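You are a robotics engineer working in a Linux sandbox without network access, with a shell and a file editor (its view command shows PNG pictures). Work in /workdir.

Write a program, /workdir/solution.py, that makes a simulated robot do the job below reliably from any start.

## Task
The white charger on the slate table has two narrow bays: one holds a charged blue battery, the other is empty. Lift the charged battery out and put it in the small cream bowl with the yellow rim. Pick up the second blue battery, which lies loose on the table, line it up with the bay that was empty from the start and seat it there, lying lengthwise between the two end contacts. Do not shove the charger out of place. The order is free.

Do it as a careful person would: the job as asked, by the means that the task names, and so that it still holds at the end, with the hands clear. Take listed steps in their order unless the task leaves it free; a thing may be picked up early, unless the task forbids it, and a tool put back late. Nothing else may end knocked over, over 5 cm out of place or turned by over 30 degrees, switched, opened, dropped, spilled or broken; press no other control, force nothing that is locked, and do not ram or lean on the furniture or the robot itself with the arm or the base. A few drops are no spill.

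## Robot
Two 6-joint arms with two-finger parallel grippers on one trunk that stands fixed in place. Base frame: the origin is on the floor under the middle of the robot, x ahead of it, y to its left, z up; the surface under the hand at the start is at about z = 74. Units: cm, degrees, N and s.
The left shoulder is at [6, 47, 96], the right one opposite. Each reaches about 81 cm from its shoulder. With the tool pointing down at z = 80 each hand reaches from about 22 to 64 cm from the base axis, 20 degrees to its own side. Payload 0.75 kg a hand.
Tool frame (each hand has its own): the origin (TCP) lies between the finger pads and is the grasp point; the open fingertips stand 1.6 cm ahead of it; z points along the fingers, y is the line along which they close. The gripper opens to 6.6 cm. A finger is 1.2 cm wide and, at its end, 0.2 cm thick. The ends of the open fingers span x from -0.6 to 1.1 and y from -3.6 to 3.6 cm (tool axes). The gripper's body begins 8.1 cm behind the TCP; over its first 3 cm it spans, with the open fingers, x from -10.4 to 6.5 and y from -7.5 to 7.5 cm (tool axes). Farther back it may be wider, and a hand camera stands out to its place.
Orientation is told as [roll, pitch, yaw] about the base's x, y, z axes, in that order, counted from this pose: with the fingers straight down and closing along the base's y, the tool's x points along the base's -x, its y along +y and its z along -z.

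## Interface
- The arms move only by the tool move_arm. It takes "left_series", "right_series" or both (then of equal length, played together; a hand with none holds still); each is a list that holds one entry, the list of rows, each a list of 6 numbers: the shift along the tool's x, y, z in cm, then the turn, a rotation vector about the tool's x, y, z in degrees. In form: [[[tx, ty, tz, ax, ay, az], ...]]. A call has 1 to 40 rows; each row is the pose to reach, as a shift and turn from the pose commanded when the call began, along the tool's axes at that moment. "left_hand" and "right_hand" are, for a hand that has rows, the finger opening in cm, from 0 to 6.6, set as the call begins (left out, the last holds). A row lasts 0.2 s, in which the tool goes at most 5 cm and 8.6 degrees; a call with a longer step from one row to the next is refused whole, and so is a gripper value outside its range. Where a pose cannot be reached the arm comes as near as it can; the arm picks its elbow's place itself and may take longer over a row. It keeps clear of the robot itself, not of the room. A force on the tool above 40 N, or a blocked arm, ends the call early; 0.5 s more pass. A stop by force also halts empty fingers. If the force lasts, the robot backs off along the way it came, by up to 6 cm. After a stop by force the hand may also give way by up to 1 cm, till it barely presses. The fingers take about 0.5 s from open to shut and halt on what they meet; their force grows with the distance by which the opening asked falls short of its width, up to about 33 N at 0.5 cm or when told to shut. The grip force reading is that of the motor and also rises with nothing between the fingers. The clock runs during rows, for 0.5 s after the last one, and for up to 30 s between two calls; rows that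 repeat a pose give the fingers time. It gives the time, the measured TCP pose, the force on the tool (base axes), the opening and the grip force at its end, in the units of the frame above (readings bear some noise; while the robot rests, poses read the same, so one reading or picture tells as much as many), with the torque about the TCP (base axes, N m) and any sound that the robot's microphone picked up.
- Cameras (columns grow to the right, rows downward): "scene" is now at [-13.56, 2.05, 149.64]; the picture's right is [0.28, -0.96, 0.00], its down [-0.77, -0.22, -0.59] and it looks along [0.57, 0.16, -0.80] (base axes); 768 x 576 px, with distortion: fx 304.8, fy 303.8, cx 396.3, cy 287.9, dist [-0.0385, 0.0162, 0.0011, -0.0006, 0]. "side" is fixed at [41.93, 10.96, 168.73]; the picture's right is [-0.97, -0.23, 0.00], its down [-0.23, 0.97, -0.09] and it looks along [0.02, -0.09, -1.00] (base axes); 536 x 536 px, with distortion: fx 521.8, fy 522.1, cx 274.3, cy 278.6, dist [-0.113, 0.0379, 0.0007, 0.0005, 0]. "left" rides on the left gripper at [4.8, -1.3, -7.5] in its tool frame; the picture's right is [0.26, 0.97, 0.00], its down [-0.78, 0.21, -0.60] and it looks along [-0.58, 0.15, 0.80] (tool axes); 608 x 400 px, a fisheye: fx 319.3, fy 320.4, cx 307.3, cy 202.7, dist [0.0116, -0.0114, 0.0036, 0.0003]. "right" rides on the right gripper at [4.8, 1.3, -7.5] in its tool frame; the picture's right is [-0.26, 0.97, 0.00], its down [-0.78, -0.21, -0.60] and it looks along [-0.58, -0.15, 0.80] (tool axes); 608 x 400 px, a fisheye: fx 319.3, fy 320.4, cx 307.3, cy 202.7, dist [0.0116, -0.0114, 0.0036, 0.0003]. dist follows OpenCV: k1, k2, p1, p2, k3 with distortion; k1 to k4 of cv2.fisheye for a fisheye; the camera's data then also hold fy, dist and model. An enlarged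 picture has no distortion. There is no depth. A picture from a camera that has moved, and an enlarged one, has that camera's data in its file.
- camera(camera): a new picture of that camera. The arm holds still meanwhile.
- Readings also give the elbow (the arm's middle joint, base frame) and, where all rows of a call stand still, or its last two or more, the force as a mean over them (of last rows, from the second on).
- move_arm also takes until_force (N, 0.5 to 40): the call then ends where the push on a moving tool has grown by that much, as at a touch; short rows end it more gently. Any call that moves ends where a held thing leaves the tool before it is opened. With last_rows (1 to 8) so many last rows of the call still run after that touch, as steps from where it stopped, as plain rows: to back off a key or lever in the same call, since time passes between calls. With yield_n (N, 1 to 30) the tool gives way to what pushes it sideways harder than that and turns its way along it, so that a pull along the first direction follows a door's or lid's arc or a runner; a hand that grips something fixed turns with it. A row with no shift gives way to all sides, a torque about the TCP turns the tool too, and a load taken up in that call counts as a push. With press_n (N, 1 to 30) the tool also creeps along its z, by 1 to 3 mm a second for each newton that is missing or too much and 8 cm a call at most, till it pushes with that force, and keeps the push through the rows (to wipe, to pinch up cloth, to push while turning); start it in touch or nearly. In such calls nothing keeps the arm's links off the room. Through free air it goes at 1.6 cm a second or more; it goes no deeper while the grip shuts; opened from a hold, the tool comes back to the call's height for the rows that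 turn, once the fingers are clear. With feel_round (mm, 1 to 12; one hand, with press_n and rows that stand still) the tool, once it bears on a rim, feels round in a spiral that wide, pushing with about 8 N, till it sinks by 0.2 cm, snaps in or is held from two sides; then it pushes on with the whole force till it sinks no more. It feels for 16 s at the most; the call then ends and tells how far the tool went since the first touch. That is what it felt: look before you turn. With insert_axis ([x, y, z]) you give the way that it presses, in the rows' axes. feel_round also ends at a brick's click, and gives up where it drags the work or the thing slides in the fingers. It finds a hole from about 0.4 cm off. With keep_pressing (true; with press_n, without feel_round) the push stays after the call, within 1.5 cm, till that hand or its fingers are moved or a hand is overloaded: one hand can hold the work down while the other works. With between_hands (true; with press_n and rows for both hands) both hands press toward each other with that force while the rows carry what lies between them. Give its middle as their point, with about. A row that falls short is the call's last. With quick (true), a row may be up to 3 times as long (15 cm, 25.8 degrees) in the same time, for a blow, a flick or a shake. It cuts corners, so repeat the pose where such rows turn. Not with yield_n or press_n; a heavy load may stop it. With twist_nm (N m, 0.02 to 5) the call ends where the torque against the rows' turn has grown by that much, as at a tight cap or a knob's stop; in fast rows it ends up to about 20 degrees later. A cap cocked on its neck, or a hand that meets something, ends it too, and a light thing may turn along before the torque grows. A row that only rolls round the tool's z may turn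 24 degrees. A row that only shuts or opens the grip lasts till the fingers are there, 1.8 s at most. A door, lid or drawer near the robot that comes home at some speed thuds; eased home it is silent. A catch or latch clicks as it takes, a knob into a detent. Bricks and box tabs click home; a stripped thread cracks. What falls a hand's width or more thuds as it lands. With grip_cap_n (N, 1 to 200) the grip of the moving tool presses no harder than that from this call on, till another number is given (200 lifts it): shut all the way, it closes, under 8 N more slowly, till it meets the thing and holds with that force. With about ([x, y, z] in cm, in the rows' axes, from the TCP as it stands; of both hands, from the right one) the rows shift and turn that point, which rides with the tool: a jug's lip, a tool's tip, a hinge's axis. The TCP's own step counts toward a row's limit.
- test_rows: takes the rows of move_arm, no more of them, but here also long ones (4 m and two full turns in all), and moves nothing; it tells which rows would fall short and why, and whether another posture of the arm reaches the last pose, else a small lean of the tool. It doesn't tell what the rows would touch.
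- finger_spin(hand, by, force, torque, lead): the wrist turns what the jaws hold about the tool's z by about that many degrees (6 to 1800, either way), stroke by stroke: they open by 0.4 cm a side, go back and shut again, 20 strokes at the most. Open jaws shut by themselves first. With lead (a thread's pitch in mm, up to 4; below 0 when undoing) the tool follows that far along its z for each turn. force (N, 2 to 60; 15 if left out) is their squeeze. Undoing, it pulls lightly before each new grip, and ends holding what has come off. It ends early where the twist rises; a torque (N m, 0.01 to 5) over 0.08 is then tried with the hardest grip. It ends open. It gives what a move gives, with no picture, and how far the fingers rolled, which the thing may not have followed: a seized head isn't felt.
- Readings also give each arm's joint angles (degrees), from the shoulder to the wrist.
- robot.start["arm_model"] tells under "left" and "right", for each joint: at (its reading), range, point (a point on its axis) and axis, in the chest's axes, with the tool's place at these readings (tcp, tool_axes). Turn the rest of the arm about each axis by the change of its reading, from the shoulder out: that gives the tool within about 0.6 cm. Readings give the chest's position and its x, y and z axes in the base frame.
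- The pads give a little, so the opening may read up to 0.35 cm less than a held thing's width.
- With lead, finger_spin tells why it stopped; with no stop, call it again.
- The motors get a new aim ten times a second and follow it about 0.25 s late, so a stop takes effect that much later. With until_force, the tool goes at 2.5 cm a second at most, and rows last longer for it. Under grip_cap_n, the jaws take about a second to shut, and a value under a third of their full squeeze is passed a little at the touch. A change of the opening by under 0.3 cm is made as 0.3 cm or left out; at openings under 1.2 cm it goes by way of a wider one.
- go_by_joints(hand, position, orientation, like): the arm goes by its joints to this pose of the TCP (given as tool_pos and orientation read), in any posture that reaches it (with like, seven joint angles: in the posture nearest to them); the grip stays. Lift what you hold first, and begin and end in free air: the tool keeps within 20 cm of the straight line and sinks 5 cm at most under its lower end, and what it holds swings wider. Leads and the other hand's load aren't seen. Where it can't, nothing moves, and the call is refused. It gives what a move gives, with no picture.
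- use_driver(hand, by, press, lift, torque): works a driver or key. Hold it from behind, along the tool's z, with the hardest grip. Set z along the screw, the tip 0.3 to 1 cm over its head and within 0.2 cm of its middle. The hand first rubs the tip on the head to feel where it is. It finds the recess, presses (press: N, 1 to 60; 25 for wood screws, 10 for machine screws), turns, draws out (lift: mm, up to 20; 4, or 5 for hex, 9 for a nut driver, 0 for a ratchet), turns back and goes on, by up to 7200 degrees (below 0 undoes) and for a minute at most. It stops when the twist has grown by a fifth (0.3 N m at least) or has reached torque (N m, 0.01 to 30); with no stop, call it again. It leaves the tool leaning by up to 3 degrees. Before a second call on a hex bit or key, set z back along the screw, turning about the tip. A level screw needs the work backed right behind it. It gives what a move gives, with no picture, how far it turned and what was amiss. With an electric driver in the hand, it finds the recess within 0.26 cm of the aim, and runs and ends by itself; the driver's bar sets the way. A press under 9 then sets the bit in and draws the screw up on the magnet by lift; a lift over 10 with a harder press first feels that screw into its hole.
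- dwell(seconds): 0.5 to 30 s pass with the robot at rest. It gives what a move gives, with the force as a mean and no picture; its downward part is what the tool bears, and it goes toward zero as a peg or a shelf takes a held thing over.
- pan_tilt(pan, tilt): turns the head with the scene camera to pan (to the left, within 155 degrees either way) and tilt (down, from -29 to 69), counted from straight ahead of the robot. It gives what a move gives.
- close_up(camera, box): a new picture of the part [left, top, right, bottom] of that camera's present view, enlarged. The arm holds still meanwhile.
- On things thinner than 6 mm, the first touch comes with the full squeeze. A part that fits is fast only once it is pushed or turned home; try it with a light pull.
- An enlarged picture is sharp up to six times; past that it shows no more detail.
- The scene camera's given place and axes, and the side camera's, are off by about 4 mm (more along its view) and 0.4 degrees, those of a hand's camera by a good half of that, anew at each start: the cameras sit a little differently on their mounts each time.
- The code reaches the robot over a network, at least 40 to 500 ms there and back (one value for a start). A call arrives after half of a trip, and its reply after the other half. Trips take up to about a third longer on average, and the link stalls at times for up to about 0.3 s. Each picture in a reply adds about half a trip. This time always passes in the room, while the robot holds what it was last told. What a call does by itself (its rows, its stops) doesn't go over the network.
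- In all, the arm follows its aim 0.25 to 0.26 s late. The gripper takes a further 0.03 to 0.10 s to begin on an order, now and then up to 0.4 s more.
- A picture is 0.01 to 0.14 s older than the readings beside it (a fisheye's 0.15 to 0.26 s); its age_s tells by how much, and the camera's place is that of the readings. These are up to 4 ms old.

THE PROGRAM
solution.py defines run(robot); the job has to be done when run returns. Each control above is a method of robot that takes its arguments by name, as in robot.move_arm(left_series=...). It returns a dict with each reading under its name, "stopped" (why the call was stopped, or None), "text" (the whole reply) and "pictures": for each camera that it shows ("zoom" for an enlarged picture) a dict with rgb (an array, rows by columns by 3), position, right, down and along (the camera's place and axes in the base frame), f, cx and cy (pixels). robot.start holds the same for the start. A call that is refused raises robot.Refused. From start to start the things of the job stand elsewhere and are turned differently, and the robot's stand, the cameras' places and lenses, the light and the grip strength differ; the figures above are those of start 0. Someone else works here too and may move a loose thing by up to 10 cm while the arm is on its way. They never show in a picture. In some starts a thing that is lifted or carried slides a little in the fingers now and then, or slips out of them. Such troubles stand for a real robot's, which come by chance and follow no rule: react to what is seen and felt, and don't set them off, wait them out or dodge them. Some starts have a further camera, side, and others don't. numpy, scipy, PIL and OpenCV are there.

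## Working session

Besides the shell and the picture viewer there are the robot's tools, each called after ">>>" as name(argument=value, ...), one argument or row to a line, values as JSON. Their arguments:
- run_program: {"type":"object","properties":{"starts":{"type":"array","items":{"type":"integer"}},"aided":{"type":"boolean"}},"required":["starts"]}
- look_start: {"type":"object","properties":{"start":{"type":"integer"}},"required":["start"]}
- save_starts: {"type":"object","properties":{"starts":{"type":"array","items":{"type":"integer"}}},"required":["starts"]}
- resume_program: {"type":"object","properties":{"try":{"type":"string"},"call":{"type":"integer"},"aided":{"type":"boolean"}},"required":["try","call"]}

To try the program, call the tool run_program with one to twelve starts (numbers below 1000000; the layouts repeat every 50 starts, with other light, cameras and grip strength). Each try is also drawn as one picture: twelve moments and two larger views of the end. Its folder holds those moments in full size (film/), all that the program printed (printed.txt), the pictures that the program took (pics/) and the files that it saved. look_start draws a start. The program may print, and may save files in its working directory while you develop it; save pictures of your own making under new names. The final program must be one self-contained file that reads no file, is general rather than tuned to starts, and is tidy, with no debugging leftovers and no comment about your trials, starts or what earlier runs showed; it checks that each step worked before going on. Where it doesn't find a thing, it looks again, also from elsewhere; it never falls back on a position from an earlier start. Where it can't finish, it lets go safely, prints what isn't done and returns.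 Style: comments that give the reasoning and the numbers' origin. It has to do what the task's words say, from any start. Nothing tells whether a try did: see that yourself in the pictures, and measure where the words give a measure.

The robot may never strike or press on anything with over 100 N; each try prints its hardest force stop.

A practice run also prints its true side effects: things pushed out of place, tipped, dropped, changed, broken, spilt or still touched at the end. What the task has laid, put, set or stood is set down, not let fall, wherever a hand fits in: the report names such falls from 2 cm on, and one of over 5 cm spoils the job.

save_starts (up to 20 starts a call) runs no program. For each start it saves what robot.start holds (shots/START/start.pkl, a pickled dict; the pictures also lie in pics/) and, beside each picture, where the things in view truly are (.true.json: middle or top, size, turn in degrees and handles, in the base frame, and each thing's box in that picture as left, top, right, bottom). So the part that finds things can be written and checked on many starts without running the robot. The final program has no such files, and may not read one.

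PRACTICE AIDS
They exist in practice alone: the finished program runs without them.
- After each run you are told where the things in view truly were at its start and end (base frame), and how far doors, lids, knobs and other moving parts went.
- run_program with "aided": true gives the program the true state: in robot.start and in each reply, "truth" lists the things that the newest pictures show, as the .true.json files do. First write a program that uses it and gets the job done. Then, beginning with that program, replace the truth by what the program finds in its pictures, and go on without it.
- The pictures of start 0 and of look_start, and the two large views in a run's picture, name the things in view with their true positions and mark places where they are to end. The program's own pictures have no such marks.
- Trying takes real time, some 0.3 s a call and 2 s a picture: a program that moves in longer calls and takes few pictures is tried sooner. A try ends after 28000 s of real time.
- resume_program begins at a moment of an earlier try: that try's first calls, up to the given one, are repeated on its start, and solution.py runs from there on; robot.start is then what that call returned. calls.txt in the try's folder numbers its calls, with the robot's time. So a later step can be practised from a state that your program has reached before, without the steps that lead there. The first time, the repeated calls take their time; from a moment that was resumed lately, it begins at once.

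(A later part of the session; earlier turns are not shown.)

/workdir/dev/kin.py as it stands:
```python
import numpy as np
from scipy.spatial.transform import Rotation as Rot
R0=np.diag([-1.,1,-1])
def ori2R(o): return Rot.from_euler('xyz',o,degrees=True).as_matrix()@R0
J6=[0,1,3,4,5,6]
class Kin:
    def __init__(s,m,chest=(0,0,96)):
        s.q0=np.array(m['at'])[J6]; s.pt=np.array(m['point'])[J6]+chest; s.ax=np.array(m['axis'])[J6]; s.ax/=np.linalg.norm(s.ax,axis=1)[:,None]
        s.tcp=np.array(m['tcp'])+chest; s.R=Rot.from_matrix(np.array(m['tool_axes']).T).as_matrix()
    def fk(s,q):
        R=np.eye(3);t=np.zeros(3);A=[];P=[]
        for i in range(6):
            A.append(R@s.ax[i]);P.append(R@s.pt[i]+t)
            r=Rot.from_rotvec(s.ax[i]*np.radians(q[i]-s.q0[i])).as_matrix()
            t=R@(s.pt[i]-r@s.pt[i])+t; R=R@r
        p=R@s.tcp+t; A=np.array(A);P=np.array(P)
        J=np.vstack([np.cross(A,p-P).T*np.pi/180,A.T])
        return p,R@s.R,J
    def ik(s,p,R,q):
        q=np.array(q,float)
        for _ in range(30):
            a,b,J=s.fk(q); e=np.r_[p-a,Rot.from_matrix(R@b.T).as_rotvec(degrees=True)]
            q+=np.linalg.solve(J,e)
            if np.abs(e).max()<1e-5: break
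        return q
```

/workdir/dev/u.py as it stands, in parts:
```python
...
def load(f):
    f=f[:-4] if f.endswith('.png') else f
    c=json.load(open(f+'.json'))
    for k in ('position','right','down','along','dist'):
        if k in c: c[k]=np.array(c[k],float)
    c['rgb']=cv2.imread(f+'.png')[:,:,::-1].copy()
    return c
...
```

View /workdir/dev/a.png

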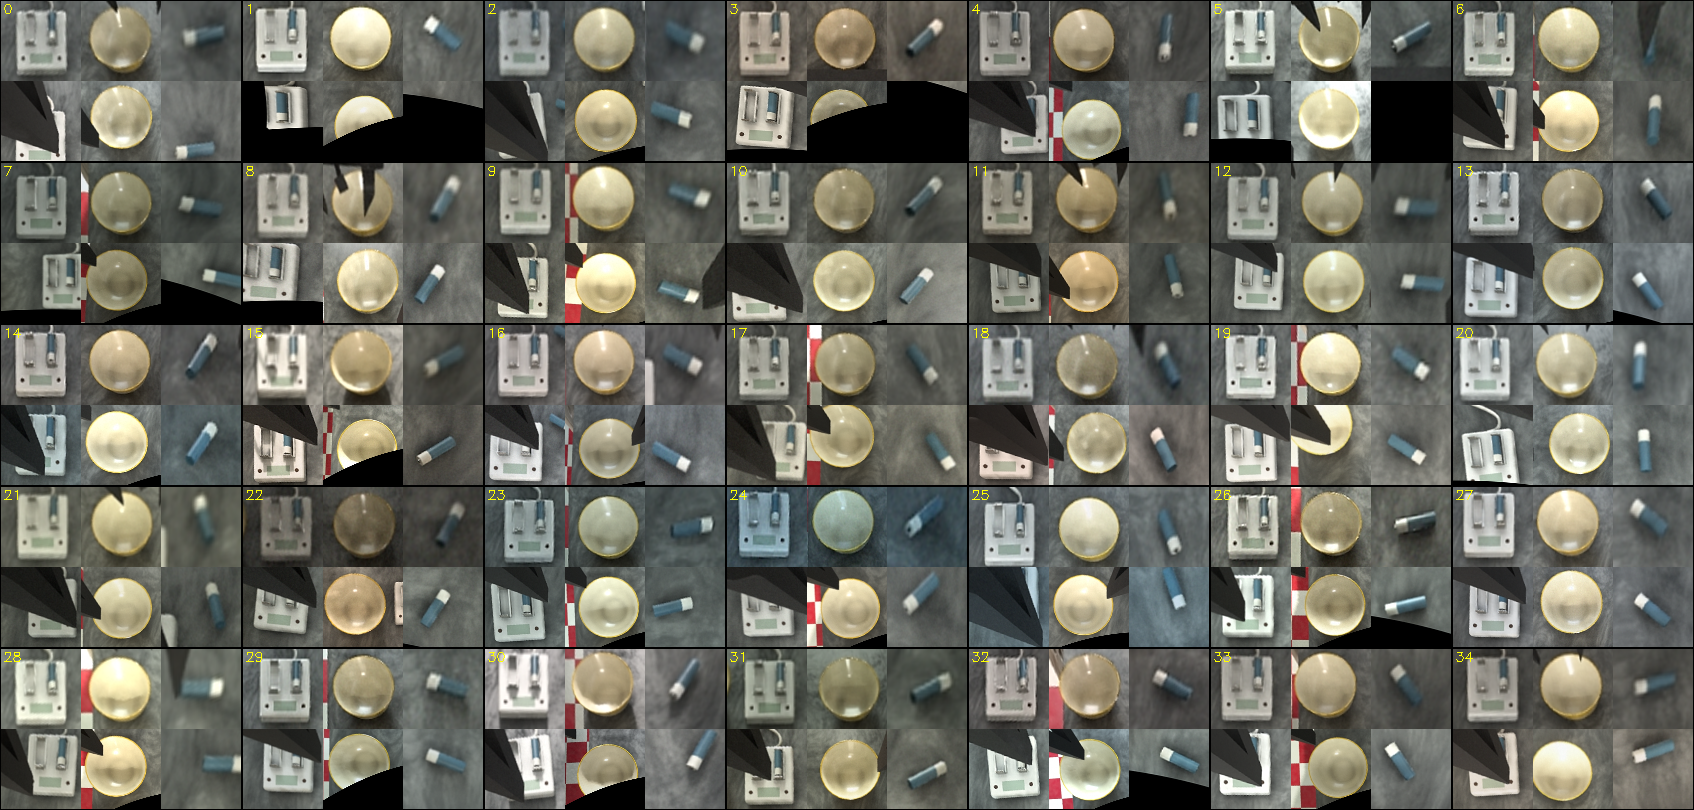

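```bash
cd /workdir; mkdir -p src; cat > dev/fitcore.py <<'E'
import numpy as np, cv2
from scipy.spatial.transform import Rotation
from scipy.ndimage import correlate1d
def unit(v): return v/(np.linalg.norm(v,axis=-1,keepdims=True)+1e-12)
def turn(v): return Rotation.from_rotvec(v,degrees=True).as_matrix()
class View:
    def __init__(s,d):
        s.d=d; s.pos=np.array(d['position'],float)
        s.R=Rotation.from_matrix(np.array([d['right'],d['down'],d['along']]).T).as_matrix()
        rgb=d['rgb'].astype(np.float32)
        px=rgb[::4,::4].reshape(-1,3); l=px.mean(1); px=px[(l>40)&(px.max(1)<245)]
        g=np.median(px/px.mean(1,keepdims=True),0)
        s.rgb=(rgb/g).astype(np.float32)
        s.f=d['f']
    def pix(s,Pc):
        d=s.d; x,y,z=np.moveaxis(Pc,-1,0); fy=d.get('fy',d['f'])
        if d.get('model')=='fisheye':
            r=np.hypot(x,y)+1e-12; t=np.arctan2(r,z); k=d['dist']; g=t*(1+k[0]*t**2+k[1]*t**4+k[2]*t**6+k[3]*t**8)/r
            x,y=x*g,y*g
        else:
            z=np.maximum(z,1e-3); x=x/z;y=y/z
            if 'dist' in d:
                k=d['dist']; r2=x*x+y*y; g=1+k[0]*r2+k[1]*r2**2+k[4]*r2**3
                x,y=x*g+2*k[2]*x*y+k[3]*(r2+2*x*x),y*g+k[2]*(r2+2*y*y)+2*k[3]*x*y
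        return np.stack([d['cx']+d['f']*x,d['cy']+fy*y],-1)
    def sample(s,uv):
        uv=uv.astype(np.float32)
        return cv2.remap(s.rgb,uv[...,0],uv[...,1],cv2.INTER_LINEAR,borderMode=cv2.BORDER_REPLICATE)
    def inside(s,uv,m=3):
        h,w=s.rgb.shape[:2]; return (uv[...,0]>m)&(uv[...,0]<w-m)&(uv[...,1]>m)&(uv[...,1]<h-m)
def lum(c): return c.mean(-1)
def green(c): return (c[...,1]-(c[...,0]+c[...,2])/2)/(lum(c)+10)
def blue(c): return (c[...,2]-c[...,0])/(lum(c)+10)
def e_display(i,o): return (lum(o)-lum(i))*(green(i)-green(o)>0.015)
def e_lamp(i,o): return (lum(o)-lum(i))*(lum(i)<0.8*lum(o))
def e_body(i,o): return (lum(i)-lum(o))*(lum(o)<0.87*lum(i))
def e_finger(i,o): return (lum(o)-lum(i))*(lum(i)<0.85*lum(o))
def e_any(i,o): return np.abs(lum(o)-lum(i))
def edges(view,uv,n,kind,reach):
    step=max(0.5,reach/30); k=int(reach/step)+8
    s=np.arange(-k,k+1)*step; t=np.stack([-n[:,1],n[:,0]],1)
    c=sum(view.sample(uv[:,None]+s[None,:,None]*n[:,None]+a*t[:,None]) for a in (-2,-1,0,1,2))/5
    j=np.arange(-7,8); w=np.maximum(j,0)*np.exp(-j*j/(2*2.5**2)); w/=w.sum()
    o=correlate1d(c,w,axis=1,mode='nearest'); i=correlate1d(c,w[::-1],axis=1,mode='nearest')
    sc=np.zeros(c.shape[:2])
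    for f in set(kind): m=kind==f; sc[m]=f(i[m],o[m])
    b=np.argmax((sc*np.exp(-0.5*(s/reach)**2))[:,8:-8],1)+8; r=np.arange(len(b))
    a0,a1,a2=sc[r,b-1],sc[r,b],sc[r,b+1]
    off=s[b]+step*np.clip(0.5*(a0-a2)/np.minimum(a0-2*a1+a2,-1e-6),-1,1)
    ok=(a1>5)&(b>8)&(b<len(s)-9)&view.inside(uv+off[:,None]*n)
    return off,ok
def segment(a,b,out,kind,n):
    t=(np.arange(n)[:,None]+.5)/n; a=np.array(a,float);b=np.array(b,float)
    return a+(b-a)*t,np.tile(unit(b-a),(n,1)),np.tile(np.array(out,float),(n,1)),np.full(n,kind)
def rounded(a,b,r,out,kind,n,eye):
    P,T,O,K=segment(a,b,out,kind,n); t=T[0]
    e=eye-P[0]; e=e-t*(e@t); d=np.linalg.norm(e); e/=d; m=np.cross(t,e); m*=np.sign(m@O[0])
    c=min(r/d,.99); m=e*c+m*np.sqrt(1-c*c)
    return P+r*m,T,np.tile(m,(n,1)),K
def ring(c,u,v,r,kind,n,a0=0,a1=360):
    a=np.radians(a0+(a1-a0)*(np.arange(n)[:,None]+.5)/n); O=np.cos(a)*u+np.sin(a)*v
    return c+r*O,-np.sin(a)*u+np.cos(a)*v,O,np.full(n,kind)
def join(parts): return [np.concatenate(p) for p in zip(*parts)]
def fit(views,outline,x,x0,sig,reaches,vis=None):
    x=np.array(x,float)
    for reach in reaches:
        obs=[]
        for k,v in enumerate(views):
            P,T,O,K=outline(x,k); uv=v.pix(P); t=unit(v.pix(P+.01*T)-uv); n=np.stack([-t[:,1],t[:,0]],1)
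            n*=np.sign(((v.pix(P+.01*O)-uv)*n).sum(1))[:,None]
            off,ok=edges(v,uv,n,K,reach); ok&=v.inside(uv)
            if vis: ok&=vis(x,k,P)
            obs.append((uv+off[:,None]*n,n,ok))
        def res(x): return np.concatenate([((v.pix(outline(x,k)[0])-obs[k][0])*obs[k][1]).sum(1)[obs[k][2]] for k,v in enumerate(views)])
        r=res(x); J=np.stack([(res(x+1e-3*e)-r)/1e-3 for e in np.eye(len(x))],1); d=np.zeros(len(x))
        for c in np.geomspace(reach,max(reach/5,.7),6):
            w=1/(1+((r+J@d)/c)**2)**2/max(c,1)**2
            H=J.T@(w[:,None]*J)+np.diag(1/sig**2); d=-np.linalg.solve(H,J.T@(w*r)+(x-x0)/sig**2)
        x=x+d
    r=res(x)
    return x,r,obs,np.sqrt(np.diag(np.linalg.inv(H)))
def draw(v,P,ob,sc=1):
    im=np.clip(v.rgb,0,255).astype(np.uint8)[:,:,::-1].copy()
    for p,q,ok in zip(v.pix(P),ob[0],ob[2]):
        if v.inside(p): cv2.circle(im,tuple((p*16).astype(int)),16,(0,0,255) if not ok else (0,200,0) if np.hypot(*(p-q))<1.2 else (0,200,255),-1,cv2.LINE_AA,4)
    return im
E
cat > dev/fing.py <<'E'
import sys,pickle; sys.path.insert(0,'dev')
from fitcore import *; from u import load
np.set_printoptions(precision=3,suppress=True,linewidth=200)
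def mount(h):
    s=1 if h=='right' else -1
    return np.array([4.8,1.3*s,-7.5])
# true nominal mount from readings
from kin import ori2R
M={}
for h in ('left','right'):
    ps=[];Rs=[]
    for s in range(40):
        d=pickle.load(open(f'shots/{s}/start.pkl','rb')); v=View(d['pictures'][h]); R=ori2R(d[h+'_orientation'])
        ps.append(R.T@(v.pos-d[h+'_tool_pos'])); Rs.append(R.T@v.R)
    M[h]=(np.mean(ps,0),Rotation.from_matrix(Rs).mean().as_matrix()); print(h,np.mean(ps,0),np.std(ps,0),'\n',M[h][1].T)
def finger(g,op):
    w,t,g0,nx,ny,fx,fy,ix=g; parts=[]
    for s in (1,-1):
        y=s*(op/2+g0); A=np.array([w,y+s*t,1.6]);B=np.array([w,y,1.6]);C=np.array([-w,y,1.6])
        parts+=[segment(A+.15*np.array([nx,s*ny,-1]),A+2.6*np.array([nx,s*ny,-1]),[0,s,1],e_finger,20),segment(A,B,[0,0,1],e_finger,3)]
        if s*(1.3-y)<0: parts+=[segment(B*.9+C*.1,C*.9+B*.1,[0,-s,0],e_finger,8),segment(C+.15*np.array([-fx,s*fy,-1]),C+3*np.array([-fx,s*fy,-1]),[0,-s,0],e_finger,20)]
    return join(parts)
P='runs/004_start3/pics/'
views=[View(load(P+f)) for f in ('006_zoom','012_zoom','023_zoom','032_zoom','027_zoom','031_right','022_right','005_right')]; ops=[6.6,6.6,6.6,2.61,0,2.61,6.6,6.6]
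def outline(x,k):
    p,R=M['right']; p=p+x[:3]; R=turn(x[3:6])@R; Q,T,O,K=finger(x[6:],ops[k]); return (Q-p)@R,T@R,O@R,K
x0=np.array([0,0,0,0,0,0,.6,.2,0,.15,.6,.15,0.03,0]); sig=np.array([.25]*6+[.02,.05,.05,.1,.3,.2,.05,.1])
x,r,obs,sd=fit(views,outline,x0,x0,sig,[40,30,20,12,8,5,3,3]); print(x,'\n',sd,np.median(abs(r)))
ims=[draw(v,outline(x,k)[0],obs[k]) for k,v in enumerate(views)]
cv2.imwrite('dev/a.png',np.hstack([ims[2][200:],ims[3][:408],ims[4][:408]]))
E
python3 dev/fing.py
```

```text
left [ 4.766 -1.265 -7.537] [0.017 0.02  0.015] 
 [[ 0.256  0.967 -0.   ]
 [-0.776  0.205 -0.597]
 [-0.577  0.153  0.803]]
right [ 4.773  1.261 -7.466] [0.059 0.057 0.019] 
 [[-0.256  0.967  0.   ]
 [-0.776 -0.206 -0.596]
 [-0.576 -0.153  0.803]]Traceback (most recent call last):
  File "/workdir/dev/fing.py", line 28, in <module>
    x,r,obs,sd=fit(views,outline,x0,x0,sig,[40,30,20,12,8,5,3,3]); print(x,'\n',sd,np.median(abs(r)))
               ~~~^^^^^^^^^^^^^^^^^^^^^^^^^^^^^^^^^^^^^^^^^^^^^^^
  File "/workdir/dev/fitcore.py", line 80, in fit
    r=res(x)
  File "/workdir/dev/fitcore.py", line 74, in res
    def res(x): return np.concatenate([((v.pix(outline(x,k)[0])-obs[k][0])*obs[k][1]).sum(1)[obs[k][2]] for k,v in enumerate(views)])
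                                         ~~~~~~~~~~~~~~~~~~~~~~^~~~~~~~~~
ValueError: operands could not be broadcast together with shapes (74,2) (102,2) 
```

View /workdir/dev/a.png

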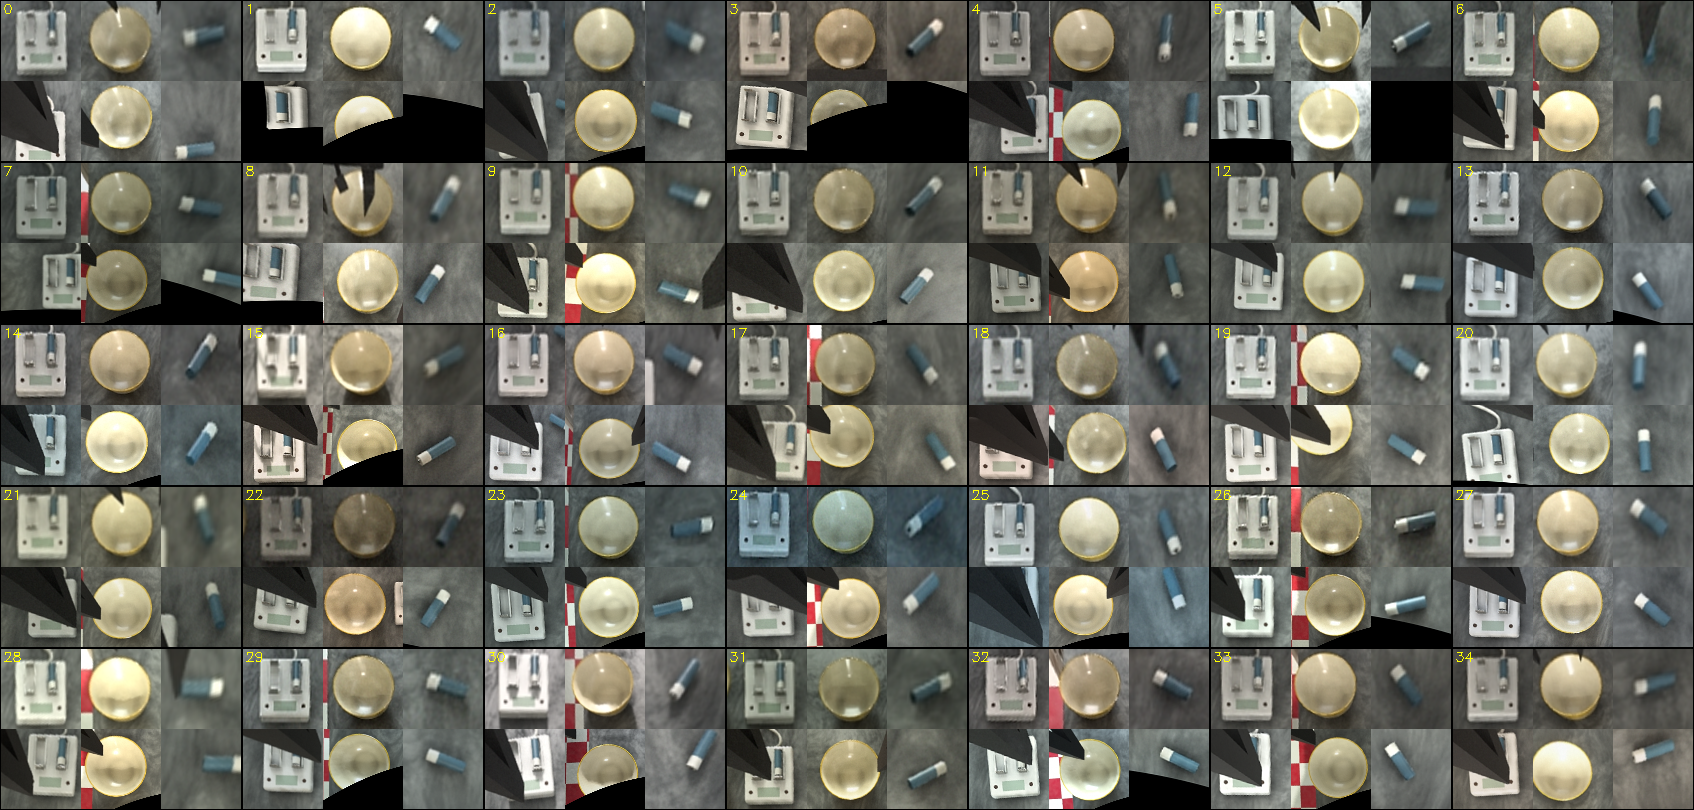

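```bash
cd /workdir; sed -i 's/if s\*(1.3-y)<0:/if (s<0 and op>1) or op>3:/' dev/fing.py; sed -i "s/; print(h,np.mean(ps,0).*$//" dev/fing.py; python3 dev/fing.py
```

```text
[-0.499 -0.084  0.196 -0.059 -0.073  0.105  0.518  0.163  0.014  0.223  0.352  0.291  0.072  0.   ] 
 [0.041 0.024 0.039 0.128 0.243 0.065 0.005 0.015 0.011 0.007 0.015 0.017 0.008 0.1  ] 0.30474184349369837
```

View /workdir/dev/a.png

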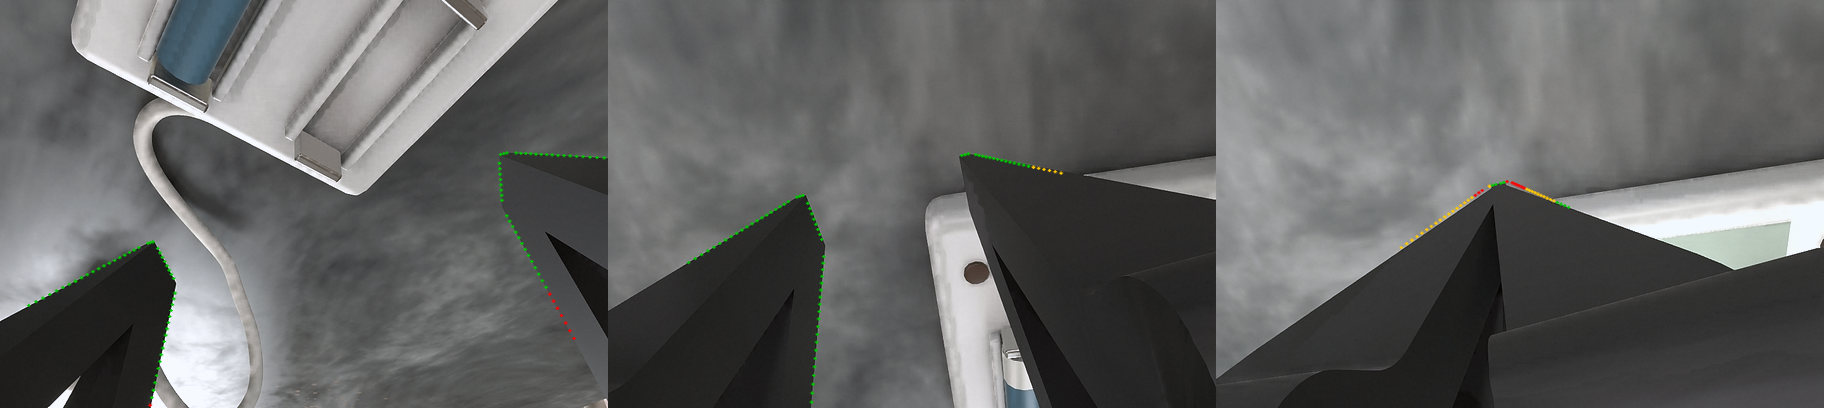

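```bash
cd /workdir; cat >> dev/fing.py <<'E'
views=views[:4]+views[5:]; ops=ops[:4]+ops[5:]
x0=x.copy(); x0[3:6]=0; sig[:3]=1; sig[6:]=.3
x,r,obs,sd=fit(views,outline,x,x0,sig,[5,3,3,2]); print(x,'\n',sd,np.median(abs(r)))
g=x[6:]
for h in ('left','right'):
    X=[]
    for s in range(40):
        d=pickle.load(open(f'shots/{s}/start.pkl','rb')); v=View(d['pictures'][h])
        def ol(x,k):
            p,R=M[h]; p=p+x[:3]; R=turn(x[3:6])@R; Q,T,O,K=finger(g,6.6); return (Q-p)@R,T@R,O@R,K
        a=np.array([-.3,0,0,0,0,0.]); y,r,obs,sd=fit([v],ol,a,a,np.array([.3]*6),[25,15,8,4,2,2]); X.append(np.r_[y,np.median(abs(r)),len(r)])
    X=np.array(X); print(h,np.median(X,0),X.std(0),X[:,-2].max(),X[:,-1].min(),X[3])
E
python3 dev/fing.py
cat > dev/chg.py <<'E'
import sys,pickle; sys.path.insert(0,'dev')
from fitcore import *; from u import load
np.set_printoptions(precision=3,suppress=True,linewidth=200)
X,Y,Z=np.eye(3)
names='dx0 dx1 dy lx ly lr lh r bx by L c0 c1 cw ch ct'.split()
def charger(g,eye,contacts=True):
    dx0,dx1,dy,lx,ly,lr,lh,r,bx,by,L,c0,c1,cw,ch,ct=g; parts=[]
    parts+=[segment([dx0,-dy+.1,.01],[dx0,dy-.1,.01],-X,e_display,24),segment([dx1,-dy+.1,.01],[dx1,dy-.1,.01],X,e_display,24)]
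    for s in (1,-1):
        parts+=[segment([dx0+.1,s*dy,.01],[dx1-.1,s*dy,.01],s*Y,e_display,12)]
        c=np.array([lx,s*ly,0]); P,T,O,K=ring(c,X,Y,lr,e_lamp,16); P[:,2]=lh*(O@unit((EYE0-c)*[1,1,0])<0); parts.append((P,T,O,K))
        if s*EYE0[1]<4.9: parts+=[rounded([-L+r+.2,s*(5-r),-r],[L-r-.2,s*(5-r),-r],r,s*Y+.3*Z,e_body,36,eye)]
        if s*EYE0[0]<5.7: parts+=[rounded([s*(L-r),-4.2,-r],[s*(L-r),4.2,-r],r,s*X+.3*Z,e_body,30,eye)]
    return join(parts)
P='runs/004_start3/pics/'
views=[View(load(P+f)) for f in ('006_zoom','009_zoom','012_zoom','019_zoom','023_zoom','035_zoom','011_right','022_right')]; cs=[np.array([44.65,-10,76])]*8
views+=[View(load('runs/003_start0/pics/'+f)) for f in ('006_zoom','008_zoom')]; cs+=[np.array([49.65,0,76])]*2
def cam(x,k):
    v=views[k]; return v.pos-cs[k]+x[:3],turn(x[3:6])@v.R
g0=np.array([-4.8,-2.83,2.25,-3.8,3.62,.39,.08,.5,1.55,2.2,5.85,0,0,0,0,0.])
poses=[];ims=[]
for k,v in enumerate(views):
    EYE0=v.pos-cs[k]
    def ol(x,_):
        p,R=cam(x,k); Q,T,O,K=charger(g0,p); return (Q-p)@R,T@R,O@R,K
    x,r,obs,sd=fit([v],ol,np.zeros(6),np.zeros(6),np.array([1,1,1,4,4,4.]),[60,50,40,30,20,12,8,5,3,3] if v.f>330 else [30,25,20,12,8,5,3,2]); print(k,x,np.median(abs(r)),len(r)); poses.append(x)
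def outline(x,k):
    global EYE0; EYE0=views[k].pos-cs[k]
    p,R=cam(x[16+6*k:],k); Q,T,O,K=charger(x[:16],p); return (Q-p)@R,T@R,O@R,K
x0=np.r_[g0,np.ravel(poses)]; sig=np.r_[[.1]*16,np.tile([1,1,1,4,4,4.],len(views))]; sig[10]=.01
x,r,obs,sd=fit(views,outline,x0,x0,sig,[5,4,3,3,2]); print(dict(zip(names,np.round(x[:11],3).tolist())),sd[:11],np.median(abs(r)))
pickle.dump((x,),open('dev/chg.pkl','wb'))
ims=[]
for k in (1,2,3,4):
    v=views[k]; im=draw(v,outline(x,k)[0],obs[k]); p,R=cam(x[16+6*k:],k)
    def box(lo,hi,col):
        C=np.array([[a,b,c] for a in (lo[0],hi[0]) for b in (lo[1],hi[1]) for c in (lo[2],hi[2])]); uv=v.pix((C-p)@R)
        for i in range(8):
            for j in (1,2,4):
                if not i&j: cv2.line(im,tuple((uv[i]*16).astype(int)),tuple((uv[i|j]*16).astype(int)),col,1,cv2.LINE_AA,4)
    for s in (1,-1):
        for e in (1,-1):
            box([1.55+e*2.65,s*2.2-.8,0],[1.55+e*2.95,s*2.2+.8,1.2],(255,0,255))
            box([1.55-2.95,s*2.2+e*.85,0],[1.55+2.95,s*2.2+e*1.15,.5],(255,200,0))
    ims.append(im)
cv2.imwrite('dev/a.png',np.vstack([np.hstack(ims[:2]),np.hstack(ims[2:])]))
E
python3 dev/chg.py
```

```text
[-0.499 -0.084  0.196 -0.059 -0.073  0.105  0.518  0.163  0.014  0.223  0.352  0.291  0.072  0.   ] 
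 [0.041 0.024 0.039 0.128 0.243 0.065 0.005 0.015 0.011 0.007 0.015 0.017 0.008 0.1  ] 0.30474184349369837
[-0.547 -0.062  0.256  0.106 -0.001  0.124  0.507  0.161 -0.009  0.198  0.439  0.333  0.088  0.   ] 
 [0.041 0.024 0.038 0.132 0.247 0.066 0.005 0.015 0.011 0.008 0.02  0.017 0.008 0.3  ] 0.24627617019484666
left [ -0.336   0.022   0.036   0.001  -0.045  -0.087   0.114 101.   ] [0.174 0.109 0.233 0.071 0.06  0.112 0.021 3.351] 0.15803689844516636 87.0 [ -0.78   -0.046   0.089   0.018  -0.036  -0.159   0.121 102.   ]
right [-0.273  0.001 -0.11  -0.022 -0.016  0.016  0.098 99.5  ] [0.168 0.16  0.243 0.076 0.057 0.105 0.016 4.998] 0.13995252679685552 85.0 [-0.545 -0.079  0.252 -0.019 -0.074  0.029  0.078 96.   ]
0 [-0.097  0.082 -0.18  -2.312 -1.83   3.954] 0.02750798866143425 77
1 [-0.133  0.284 -0.31  -2.801 -1.722  4.025] 0.22749341104497145 94
2 [-0.262  0.162  0.051 -2.347 -0.905  4.472] 0.12522179286156973 59
3 [ 0.423  2.092 -0.206 -1.067 -0.534  3.803] 0.25197378704989015 54
4 [ 0.197  0.099 -0.316 -1.202 -2.333  4.397] 0.25857923448645626 122
5 [ 0.67   0.157  0.31  -0.185  0.448 -0.224] 0.14850928050863654 149
6 [ 0.12   0.556 -0.099 -4.027 -0.03   2.613] 0.14399875799891854 116
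7 [ 0.334  0.094 -0.227 -1.037 -2.003  4.588] 0.10741265545399402 76
8 [-0.558 -0.033 -0.609  0.177 -0.443 -0.043] 0.1148182703362616 204
9 [ 0.645  1.215 -0.926 -0.875  0.497 -0.251] 0.15327470049206593 170
{'dx0': -4.847, 'dx1': -2.847, 'dy': 2.255, 'lx': -3.857, 'ly': 3.603, 'lr': 0.389, 'lh': 0.086, 'r': 0.627, 'bx': 1.55, 'by': 2.2, 'L': 5.851} [0.019 0.017 0.005 0.017 0.007 0.005 0.013 0.025 0.1   0.1   0.01 ] 0.07035793433226191
```

View /workdir/dev/a.png

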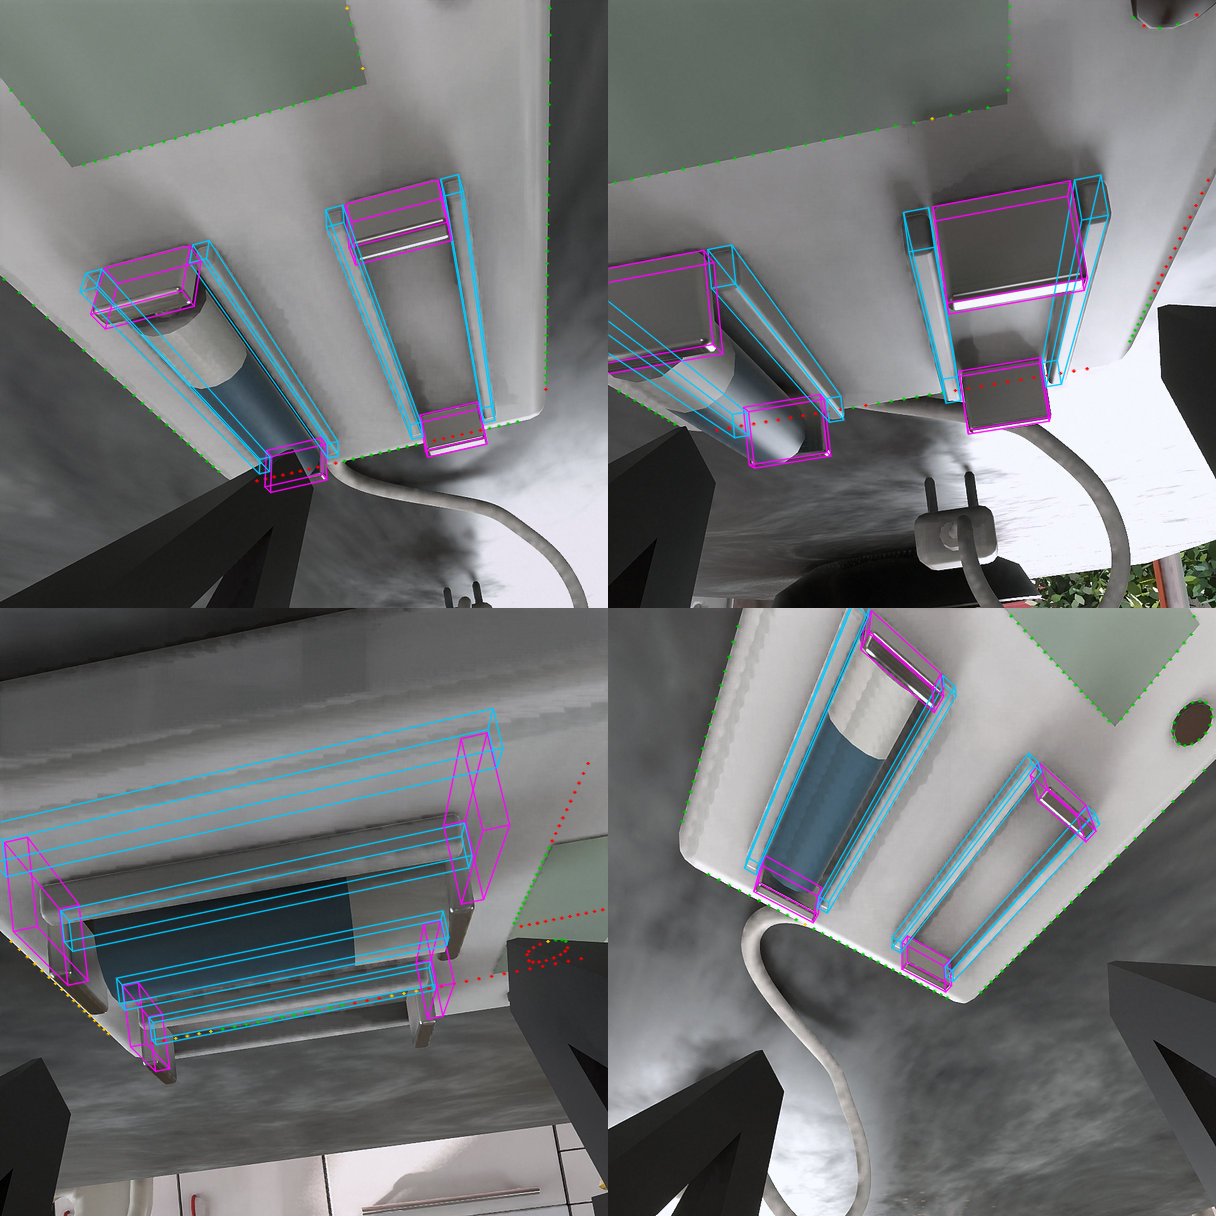

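```bash
cd /workdir; cat > dev/an2.py <<'E'
import sys,pickle; sys.path.insert(0,'dev')
from fitcore import *; from kin import *
np.set_printoptions(precision=2,suppress=True,linewidth=200)
X,Y,Z=np.eye(3)
def charger(eye,E0):
    dx0,dx1,dy,lx,ly,lr,lh,r,L=-4.85,-2.85,2.25,-3.85,3.6,.39,.09,.62,5.85; parts=[]
    parts+=[segment([dx0,-dy+.1,.01],[dx0,dy-.1,.01],-X,e_display,24),segment([dx1,-dy+.1,.01],[dx1,dy-.1,.01],X,e_display,24)]
    for s in (1,-1):
        parts+=[segment([dx0+.1,s*dy,.01],[dx1-.1,s*dy,.01],s*Y,e_display,12)]
        c=np.array([lx,s*ly,0]); P,T,O,K=ring(c,X,Y,lr,e_lamp,16); P[:,2]=lh*(O@unit((E0-c)*[1,1,0])<0); parts.append((P,T,O,K))
        if s*E0[1]<4.9: parts+=[rounded([-L+r+.2,s*(5-r),-r],[L-r-.2,s*(5-r),-r],r,s*Y+.3*Z,e_body,36,eye)]
        if s*E0[0]<5.7: parts+=[rounded([s*(L-r),-4.2,-r],[s*(L-r),4.2,-r],r,s*X+.3*Z,e_body,30,eye)]
    return join(parts)
d=pickle.load(open(sys.argv[1]+'/log.pkl','rb')); c=np.array(eval(sys.argv[2]))
x=None;ims=[]
for l in d['log']:
    if 'pic' not in l: continue
    v=View(l['pic']); o=l['opic']; tcp=np.array(o['right_tool_pos'])
    def ol(x,_):
        D=turn(x[3:]); p=D@(v.pos-tcp)+tcp-c+x[:3]; R=D@v.R; Q,T,O,K=charger(p,v.pos-c); return (Q-p)@R,T@R,O@R,K
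    sig=np.array([1,1,1,4,4,4.])
    if x is None:
        best=None; rng=np.random.default_rng(0)
        for k in range(25):
            y,r,obs,sd=fit([v],ol,rng.normal(size=6)*sig*.5,np.zeros(6),sig,[30,20,12,8,5,3,2]); n=(abs(r)<.7).sum()
            if best is None or n>best[0]: best=(n,y)
        x=best[1]
    x,r,obs,sd=fit([v],ol,x,x,sig,[15,10,8,5,3,2,2])
    print(l['tag'],tcp,x,(abs(r)<.7).sum(),np.array(o['right_joint angles'])[J6]) if len(sys.argv)<4 or len(ims)%3==0 or l['tag']=='far' else 0
    ims.append(draw(v,ol(x,0)[0],obs[0]))
cv2.imwrite('dev/a.png',np.hstack([ims[0],ims[-2]]))
E
python3 dev/an2.py runs/005_start1 [44.63,-5,76]; python3 dev/an2.py runs/005_start9 [49.66,-5,76] 1
```

```text
Traceback (most recent call last):
  File "/workdir/dev/an2.py", line 18, in <module>
    v=View(l['pic']); o=l['opic']; tcp=np.array(o['right_tool_pos'])
                                                ~^^^^^^^^^^^^^^^^^^
KeyError: 'right_tool_pos'
Traceback (most recent call last):
  File "/workdir/dev/an2.py", line 18, in <module>
    v=View(l['pic']); o=l['opic']; tcp=np.array(o['right_tool_pos'])
                                                ~^^^^^^^^^^^^^^^^^^
KeyError: 'right_tool_pos'
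```

```bash
cd /workdir; sed -i "s/o=l\['opic'\]/o=l['o']/" dev/an2.py; python3 dev/an2.py runs/005_start1 [44.63,-5,76]; python3 dev/an2.py runs/005_start9 [49.66,-5,76] 1; python3 -c "
import pickle; d=pickle.load(open('runs/005_start1/log.pkl','rb')); print([ {k:v for k,v in l['opic'].items() if k!='truth'} for l in d['log'] if 'opic' in l][0])"
```

```text
go [43.42 -3.79 83.98] [ 0.66 -1.1  -0.3  -2.92  0.   -0.47] 102 [ 55.3  37.3  82.6 -29.1  39.2  77. ]
step0 [44.34 -3.94 83.71] [ 0.63 -1.08 -0.33 -2.89  0.02 -0.38] 76 [ 54.3  38.4  81.1 -28.   39.5  75.1]
step0 [45.11 -3.92 83.71] [ 0.7  -1.02 -0.35 -3.05  0.46 -0.52] 63 [ 53.5  39.2  79.5 -27.3  39.7  73.7]
step0 [44.27 -4.08 82.9 ] [ 0.62 -1.09 -0.33 -2.89  0.04 -0.39] 89 [ 54.3  39.3  80.9 -28.1  39.6  75.3]
step0 [43.27 -4.27 82.03] [ 0.68 -1.11 -0.32 -2.91  0.07 -0.43] 125 [ 55.1  39.3  82.6 -29.   39.3  76.9]
step0 [42.17 -4.35 81.74] [ 0.7  -1.12 -0.31 -2.97  0.05 -0.44] 143 [ 56.2  38.6  84.5 -29.9  39.   78.9]
step0 [41.4  -4.36 81.76] [ 0.72 -1.15 -0.3  -2.95  0.05 -0.5 ] 170 [ 56.9  37.9  85.9 -30.7  38.7  80.3]
step0 [42.29 -4.23 82.5 ] [ 0.72 -1.11 -0.31 -2.97  0.02 -0.46] 139 [ 56.1  37.7  84.7 -29.9  38.7  78.6]
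step0 [43.11 -4.   83.28] [ 0.71 -1.1  -0.31 -2.91  0.05 -0.44] 114 [ 55.4  37.7  83.2 -29.2  39.   77.3]
step1 [43.51 -2.95 83.73] [ 0.65 -1.08 -0.32 -2.9   0.02 -0.47] 111 [ 55.8  39.1  79.8 -28.5  40.8  76.8]
step1 [43.57 -2.16 83.75] [ 0.66 -1.11 -0.33 -2.85  0.04 -0.47] 117 [ 56.2  40.2  77.5 -28.1  41.9  76.5]
step1 [43.26 -3.19 82.39] [ 0.68 -1.08 -0.32 -2.91  0.15 -0.41] 131 [ 55.8  40.3  80.1 -28.5  40.5  76.5]
step1 [43.06 -4.09 81.72] [ 0.71 -1.1  -0.32 -2.91  0.13 -0.45] 132 [ 55.4  39.8  82.3 -28.9  39.4  76.7]
step1 [42.94 -5.28 81.83] [ 0.7  -1.1  -0.31 -2.97  0.1  -0.44] 124 [ 54.7  37.9  85.6 -29.5  37.8  77.1]
step1 [43.06 -6.11 81.78] [ 0.68 -1.08 -0.34 -3.09  0.22 -0.47] 115 [ 54.   37.   87.5 -29.8  36.7  77.1]
step1 [43.3  -5.04 83.03] [ 0.67 -1.08 -0.31 -3.    0.06 -0.45] 102 [ 54.6  36.9  85.2 -29.5  38.   77.1]
step1 [43.42 -4.15 83.7 ] [ 0.67 -1.1  -0.32 -2.94 -0.04 -0.43] 101 [ 55.1  37.3  83.2 -29.2  39.   77.1]
step2 [43.28 -4.31 83.7 ] [ 0.67 -1.12 -0.32 -2.8   0.17 -0.45] 103 [ 55.1  37.3  82.8 -28.3  40.3  76.1]
step2 [43.12 -4.47 83.7 ] [ 0.62 -1.08 -0.35 -2.93  0.15 -0.43] 105 [ 55.1  37.3  82.7 -27.8  41.1  75.4]
step2 [43.3  -4.12 83.96] [ 0.66 -1.07 -0.32 -2.94  0.02 -0.41] 103 [ 55.2  37.2  82.5 -28.3  40.3  76.1]
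step2 [43.43 -3.87 83.95] [ 0.65 -1.09 -0.33 -2.92  0.02 -0.44] 100 [ 55.2  37.3  82.6 -28.9  39.4  76.7]
step2 [43.5  -3.75 82.87] [ 0.69 -1.09 -0.3  -2.92  0.02 -0.47] 112 [ 55.2  38.6  82.7 -29.8  38.1  78. ]
step2 [43.49 -3.78 82.25] [ 0.71 -1.11 -0.32 -2.94  0.   -0.51] 120 [ 55.2  39.2  83.  -30.5  37.2  78.8]
step2 [43.26 -4.06 82.  ] [ 0.71 -1.11 -0.31 -2.84  0.11 -0.46] 126 [ 55.2  39.2  83.1 -29.8  38.   77.9]
step2 [43.13 -4.3  81.95] [ 0.7  -1.1  -0.33 -2.9   0.13 -0.46] 128 [ 55.2  39.2  83.  -29.2  38.9  77.2]
dwell [43.17 -4.3  85.1 ] [ 0.64 -1.07 -0.34 -2.88  0.15 -0.42] 83 [ 55.2  36.1  81.9 -26.9  42.7  74.1]
rand [43.65 -3.68 83.17] [ 0.62 -1.08 -0.34 -2.9   0.18 -0.35] 119 [ 54.6  38.7  81.1 -25.8  39.5  77.7]
rand [42.82 -4.14 82.45] [ 0.69 -1.11 -0.3  -2.93  0.07 -0.45] 131 [ 55.7  38.8  82.6 -28.8  40.2  76.1]
rand [43.88 -4.35 82.94] [ 0.68 -1.08 -0.37 -2.94  0.02 -0.43] 102 [ 54.3  37.9  84.  -29.7  36.6  79.2]
rand [43.19 -4.41 81.77] [ 0.75 -1.1  -0.32 -2.94 -0.02 -0.53] 126 [ 55.   38.2  86.4 -32.8  34.2  80.8]
rand [42.59 -5.18 81.76] [ 0.75 -1.12 -0.29 -2.96 -0.1  -0.58] 128 [ 55.7  37.5  87.6 -34.6  36.2  85.8]
rand [42.51 -2.85 83.37] [ 0.66 -1.11 -0.3  -2.89  0.08 -0.45] 134 [ 56.7  39.1  80.1 -28.2  42.   74.3]
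rand [44.62 -4.1  83.32] [ 0.6  -1.05 -0.35 -2.97  0.16 -0.34] 72 [ 53.6  39.   80.3 -26.   39.7  71.3]
rand [44.56 -2.57 82.32] [ 0.57 -1.04 -0.4  -2.79  0.48 -0.22] 115 [ 53.2  41.1  78.2 -20.7  37.2  67.3]
rand [44.16 -2.76 82.9 ] [ 0.64 -1.07 -0.35 -2.89  0.1  -0.4 ] 109 [ 54.9  40.2  79.5 -27.7  38.4  73.3]
rand [43.83 -3.95 83.69] [ 0.59 -1.08 -0.28 -2.84  0.09 -0.36] 94 [ 55.1  40.2  76.7 -26.2  46.9  74.6]
rand [44.4  -4.84 82.52] [ 0.64 -1.09 -0.3  -2.97  0.04 -0.41] 74 [ 53.7  38.9  82.5 -28.7  38.6  75.1]
rand [44.48 -4.35 82.96] [ 0.59 -1.05 -0.35 -2.87  0.14 -0.29] 88 [ 53.5  39.5  79.6 -24.9  41.3  73.9]
far [38.34 -5.03 86.29] [ 0.47 -1.03 -0.34 -2.98  0.8   0.11] 193 [55.1 31.5 84.3 -9.7 49.6 61.8]
far [43.3  -6.61 85.56] [ 0.5  -0.97 -0.39 -2.79  0.66 -0.16] 84 [ 51.3  32.1  87.2 -18.   39.   38.2]
far [43.37 -3.15 84.2 ] [ 0.89 -1.1  -0.08 -2.95 -0.91 -1.13] 111 [ 60.   39.6  82.3 -49.3  43.7 118.8]
far [34.04 -8.12 88.17] [ 0.42 -0.98 -0.08 -3.02  0.96  0.42] 116 [54.5 31.2 79.3 -0.7 71.9 54.6]
go [48.16 -3.61 84.24] [-0.14  0.34 -0.01 -1.76 -1.09  1.41] 133 [ 50.8  42.2  72.7 -23.3  41.3  67.6]
step0 [49.11 -3.93 82.77] [-0.13  0.32 -0.03 -1.77 -0.99  1.42] 128 [ 49.8  45.   70.1 -22.4  42.2  65.9]
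step0 [46.15 -4.06 81.8 ] [-0.12  0.31  0.01 -1.6  -0.92  1.47] 186 [ 52.3  42.6  76.6 -25.1  40.2  70.9]
step1 [48.22 -2.75 83.74] [-0.12  0.33 -0.01 -1.77 -1.11  1.35] 146 [ 51.4  44.3  69.6 -23.2  42.9  67.8]
step1 [47.85 -3.88 81.68] [-0.12  0.34 -0.   -1.67 -0.94  1.46] 171 [ 50.8  45.   72.2 -23.2  41.5  67.7]
step1 [48.1  -4.76 83.13] [-0.13  0.33 -0.04 -1.8  -0.99  1.42] 135 [ 50.   42.   75.2 -23.6  40.   67.6]
step2 [47.98 -4.19 83.93] [-0.14  0.32 -0.03 -1.77 -1.    1.4 ] 136 [ 50.6  42.4  72.4 -22.4  43.4  66.3]
step2 [48.41 -3.59 83.05] [-0.12  0.36 -0.   -1.8  -1.06  1.43] 142 [ 50.6  43.7  72.5 -24.   40.1  68.5]
step2 [47.97 -4.1  81.87] [-0.13  0.32 -0.01 -1.73 -0.92  1.43] 161 [ 50.6  44.5  72.8 -23.5  41.2  67.9]
rand [47.76 -4.   81.92] [-0.11  0.31 -0.01 -1.72 -0.95  1.4 ] 169 [ 51.   44.7  72.2 -23.5  42.4  66.9]
rand [47.37 -5.   81.65] [-0.12  0.34 -0.02 -1.68 -0.94  1.46] 174 [ 51.1  42.5  77.8 -28.1  38.1  75.2]
rand [49.3  -2.44 82.36] [-0.2   0.33 -0.05 -1.79 -1.01  1.41] 145 [ 49.   46.9  67.  -15.4  41.1  58.8]
rand [49.08 -4.65 82.64] [-0.12  0.31 -0.01 -1.78 -1.01  1.43] 123 [ 49.4  44.2  71.8 -22.7  41.7  65.4]
far [43.21 -4.92 86.41] [-0.12  0.16  0.   -1.68 -0.9   1.44] 192 [50.4 37.  74.2 -6.6 53.3 55.1]
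far [48.28 -6.46 85.81] [-0.17  0.13 -0.09 -1.84 -0.92  1.38] 84 [ 46.8  37.8  76.1 -12.8  43.1  29.8]
far [48.18 -2.98 84.15] [ 0.01  0.56  0.11 -1.94 -1.27  1.15] 152 [ 55.2  44.3  73.1 -44.1  43.4 109.5]
far [39.   -8.05 88.36] [-0.05  0.1   0.09 -1.75 -0.65  1.29] 132 [49.8 37.  68.5 -0.1 76.4 49.8]
{'stopped': None, 'taken': ''}
```

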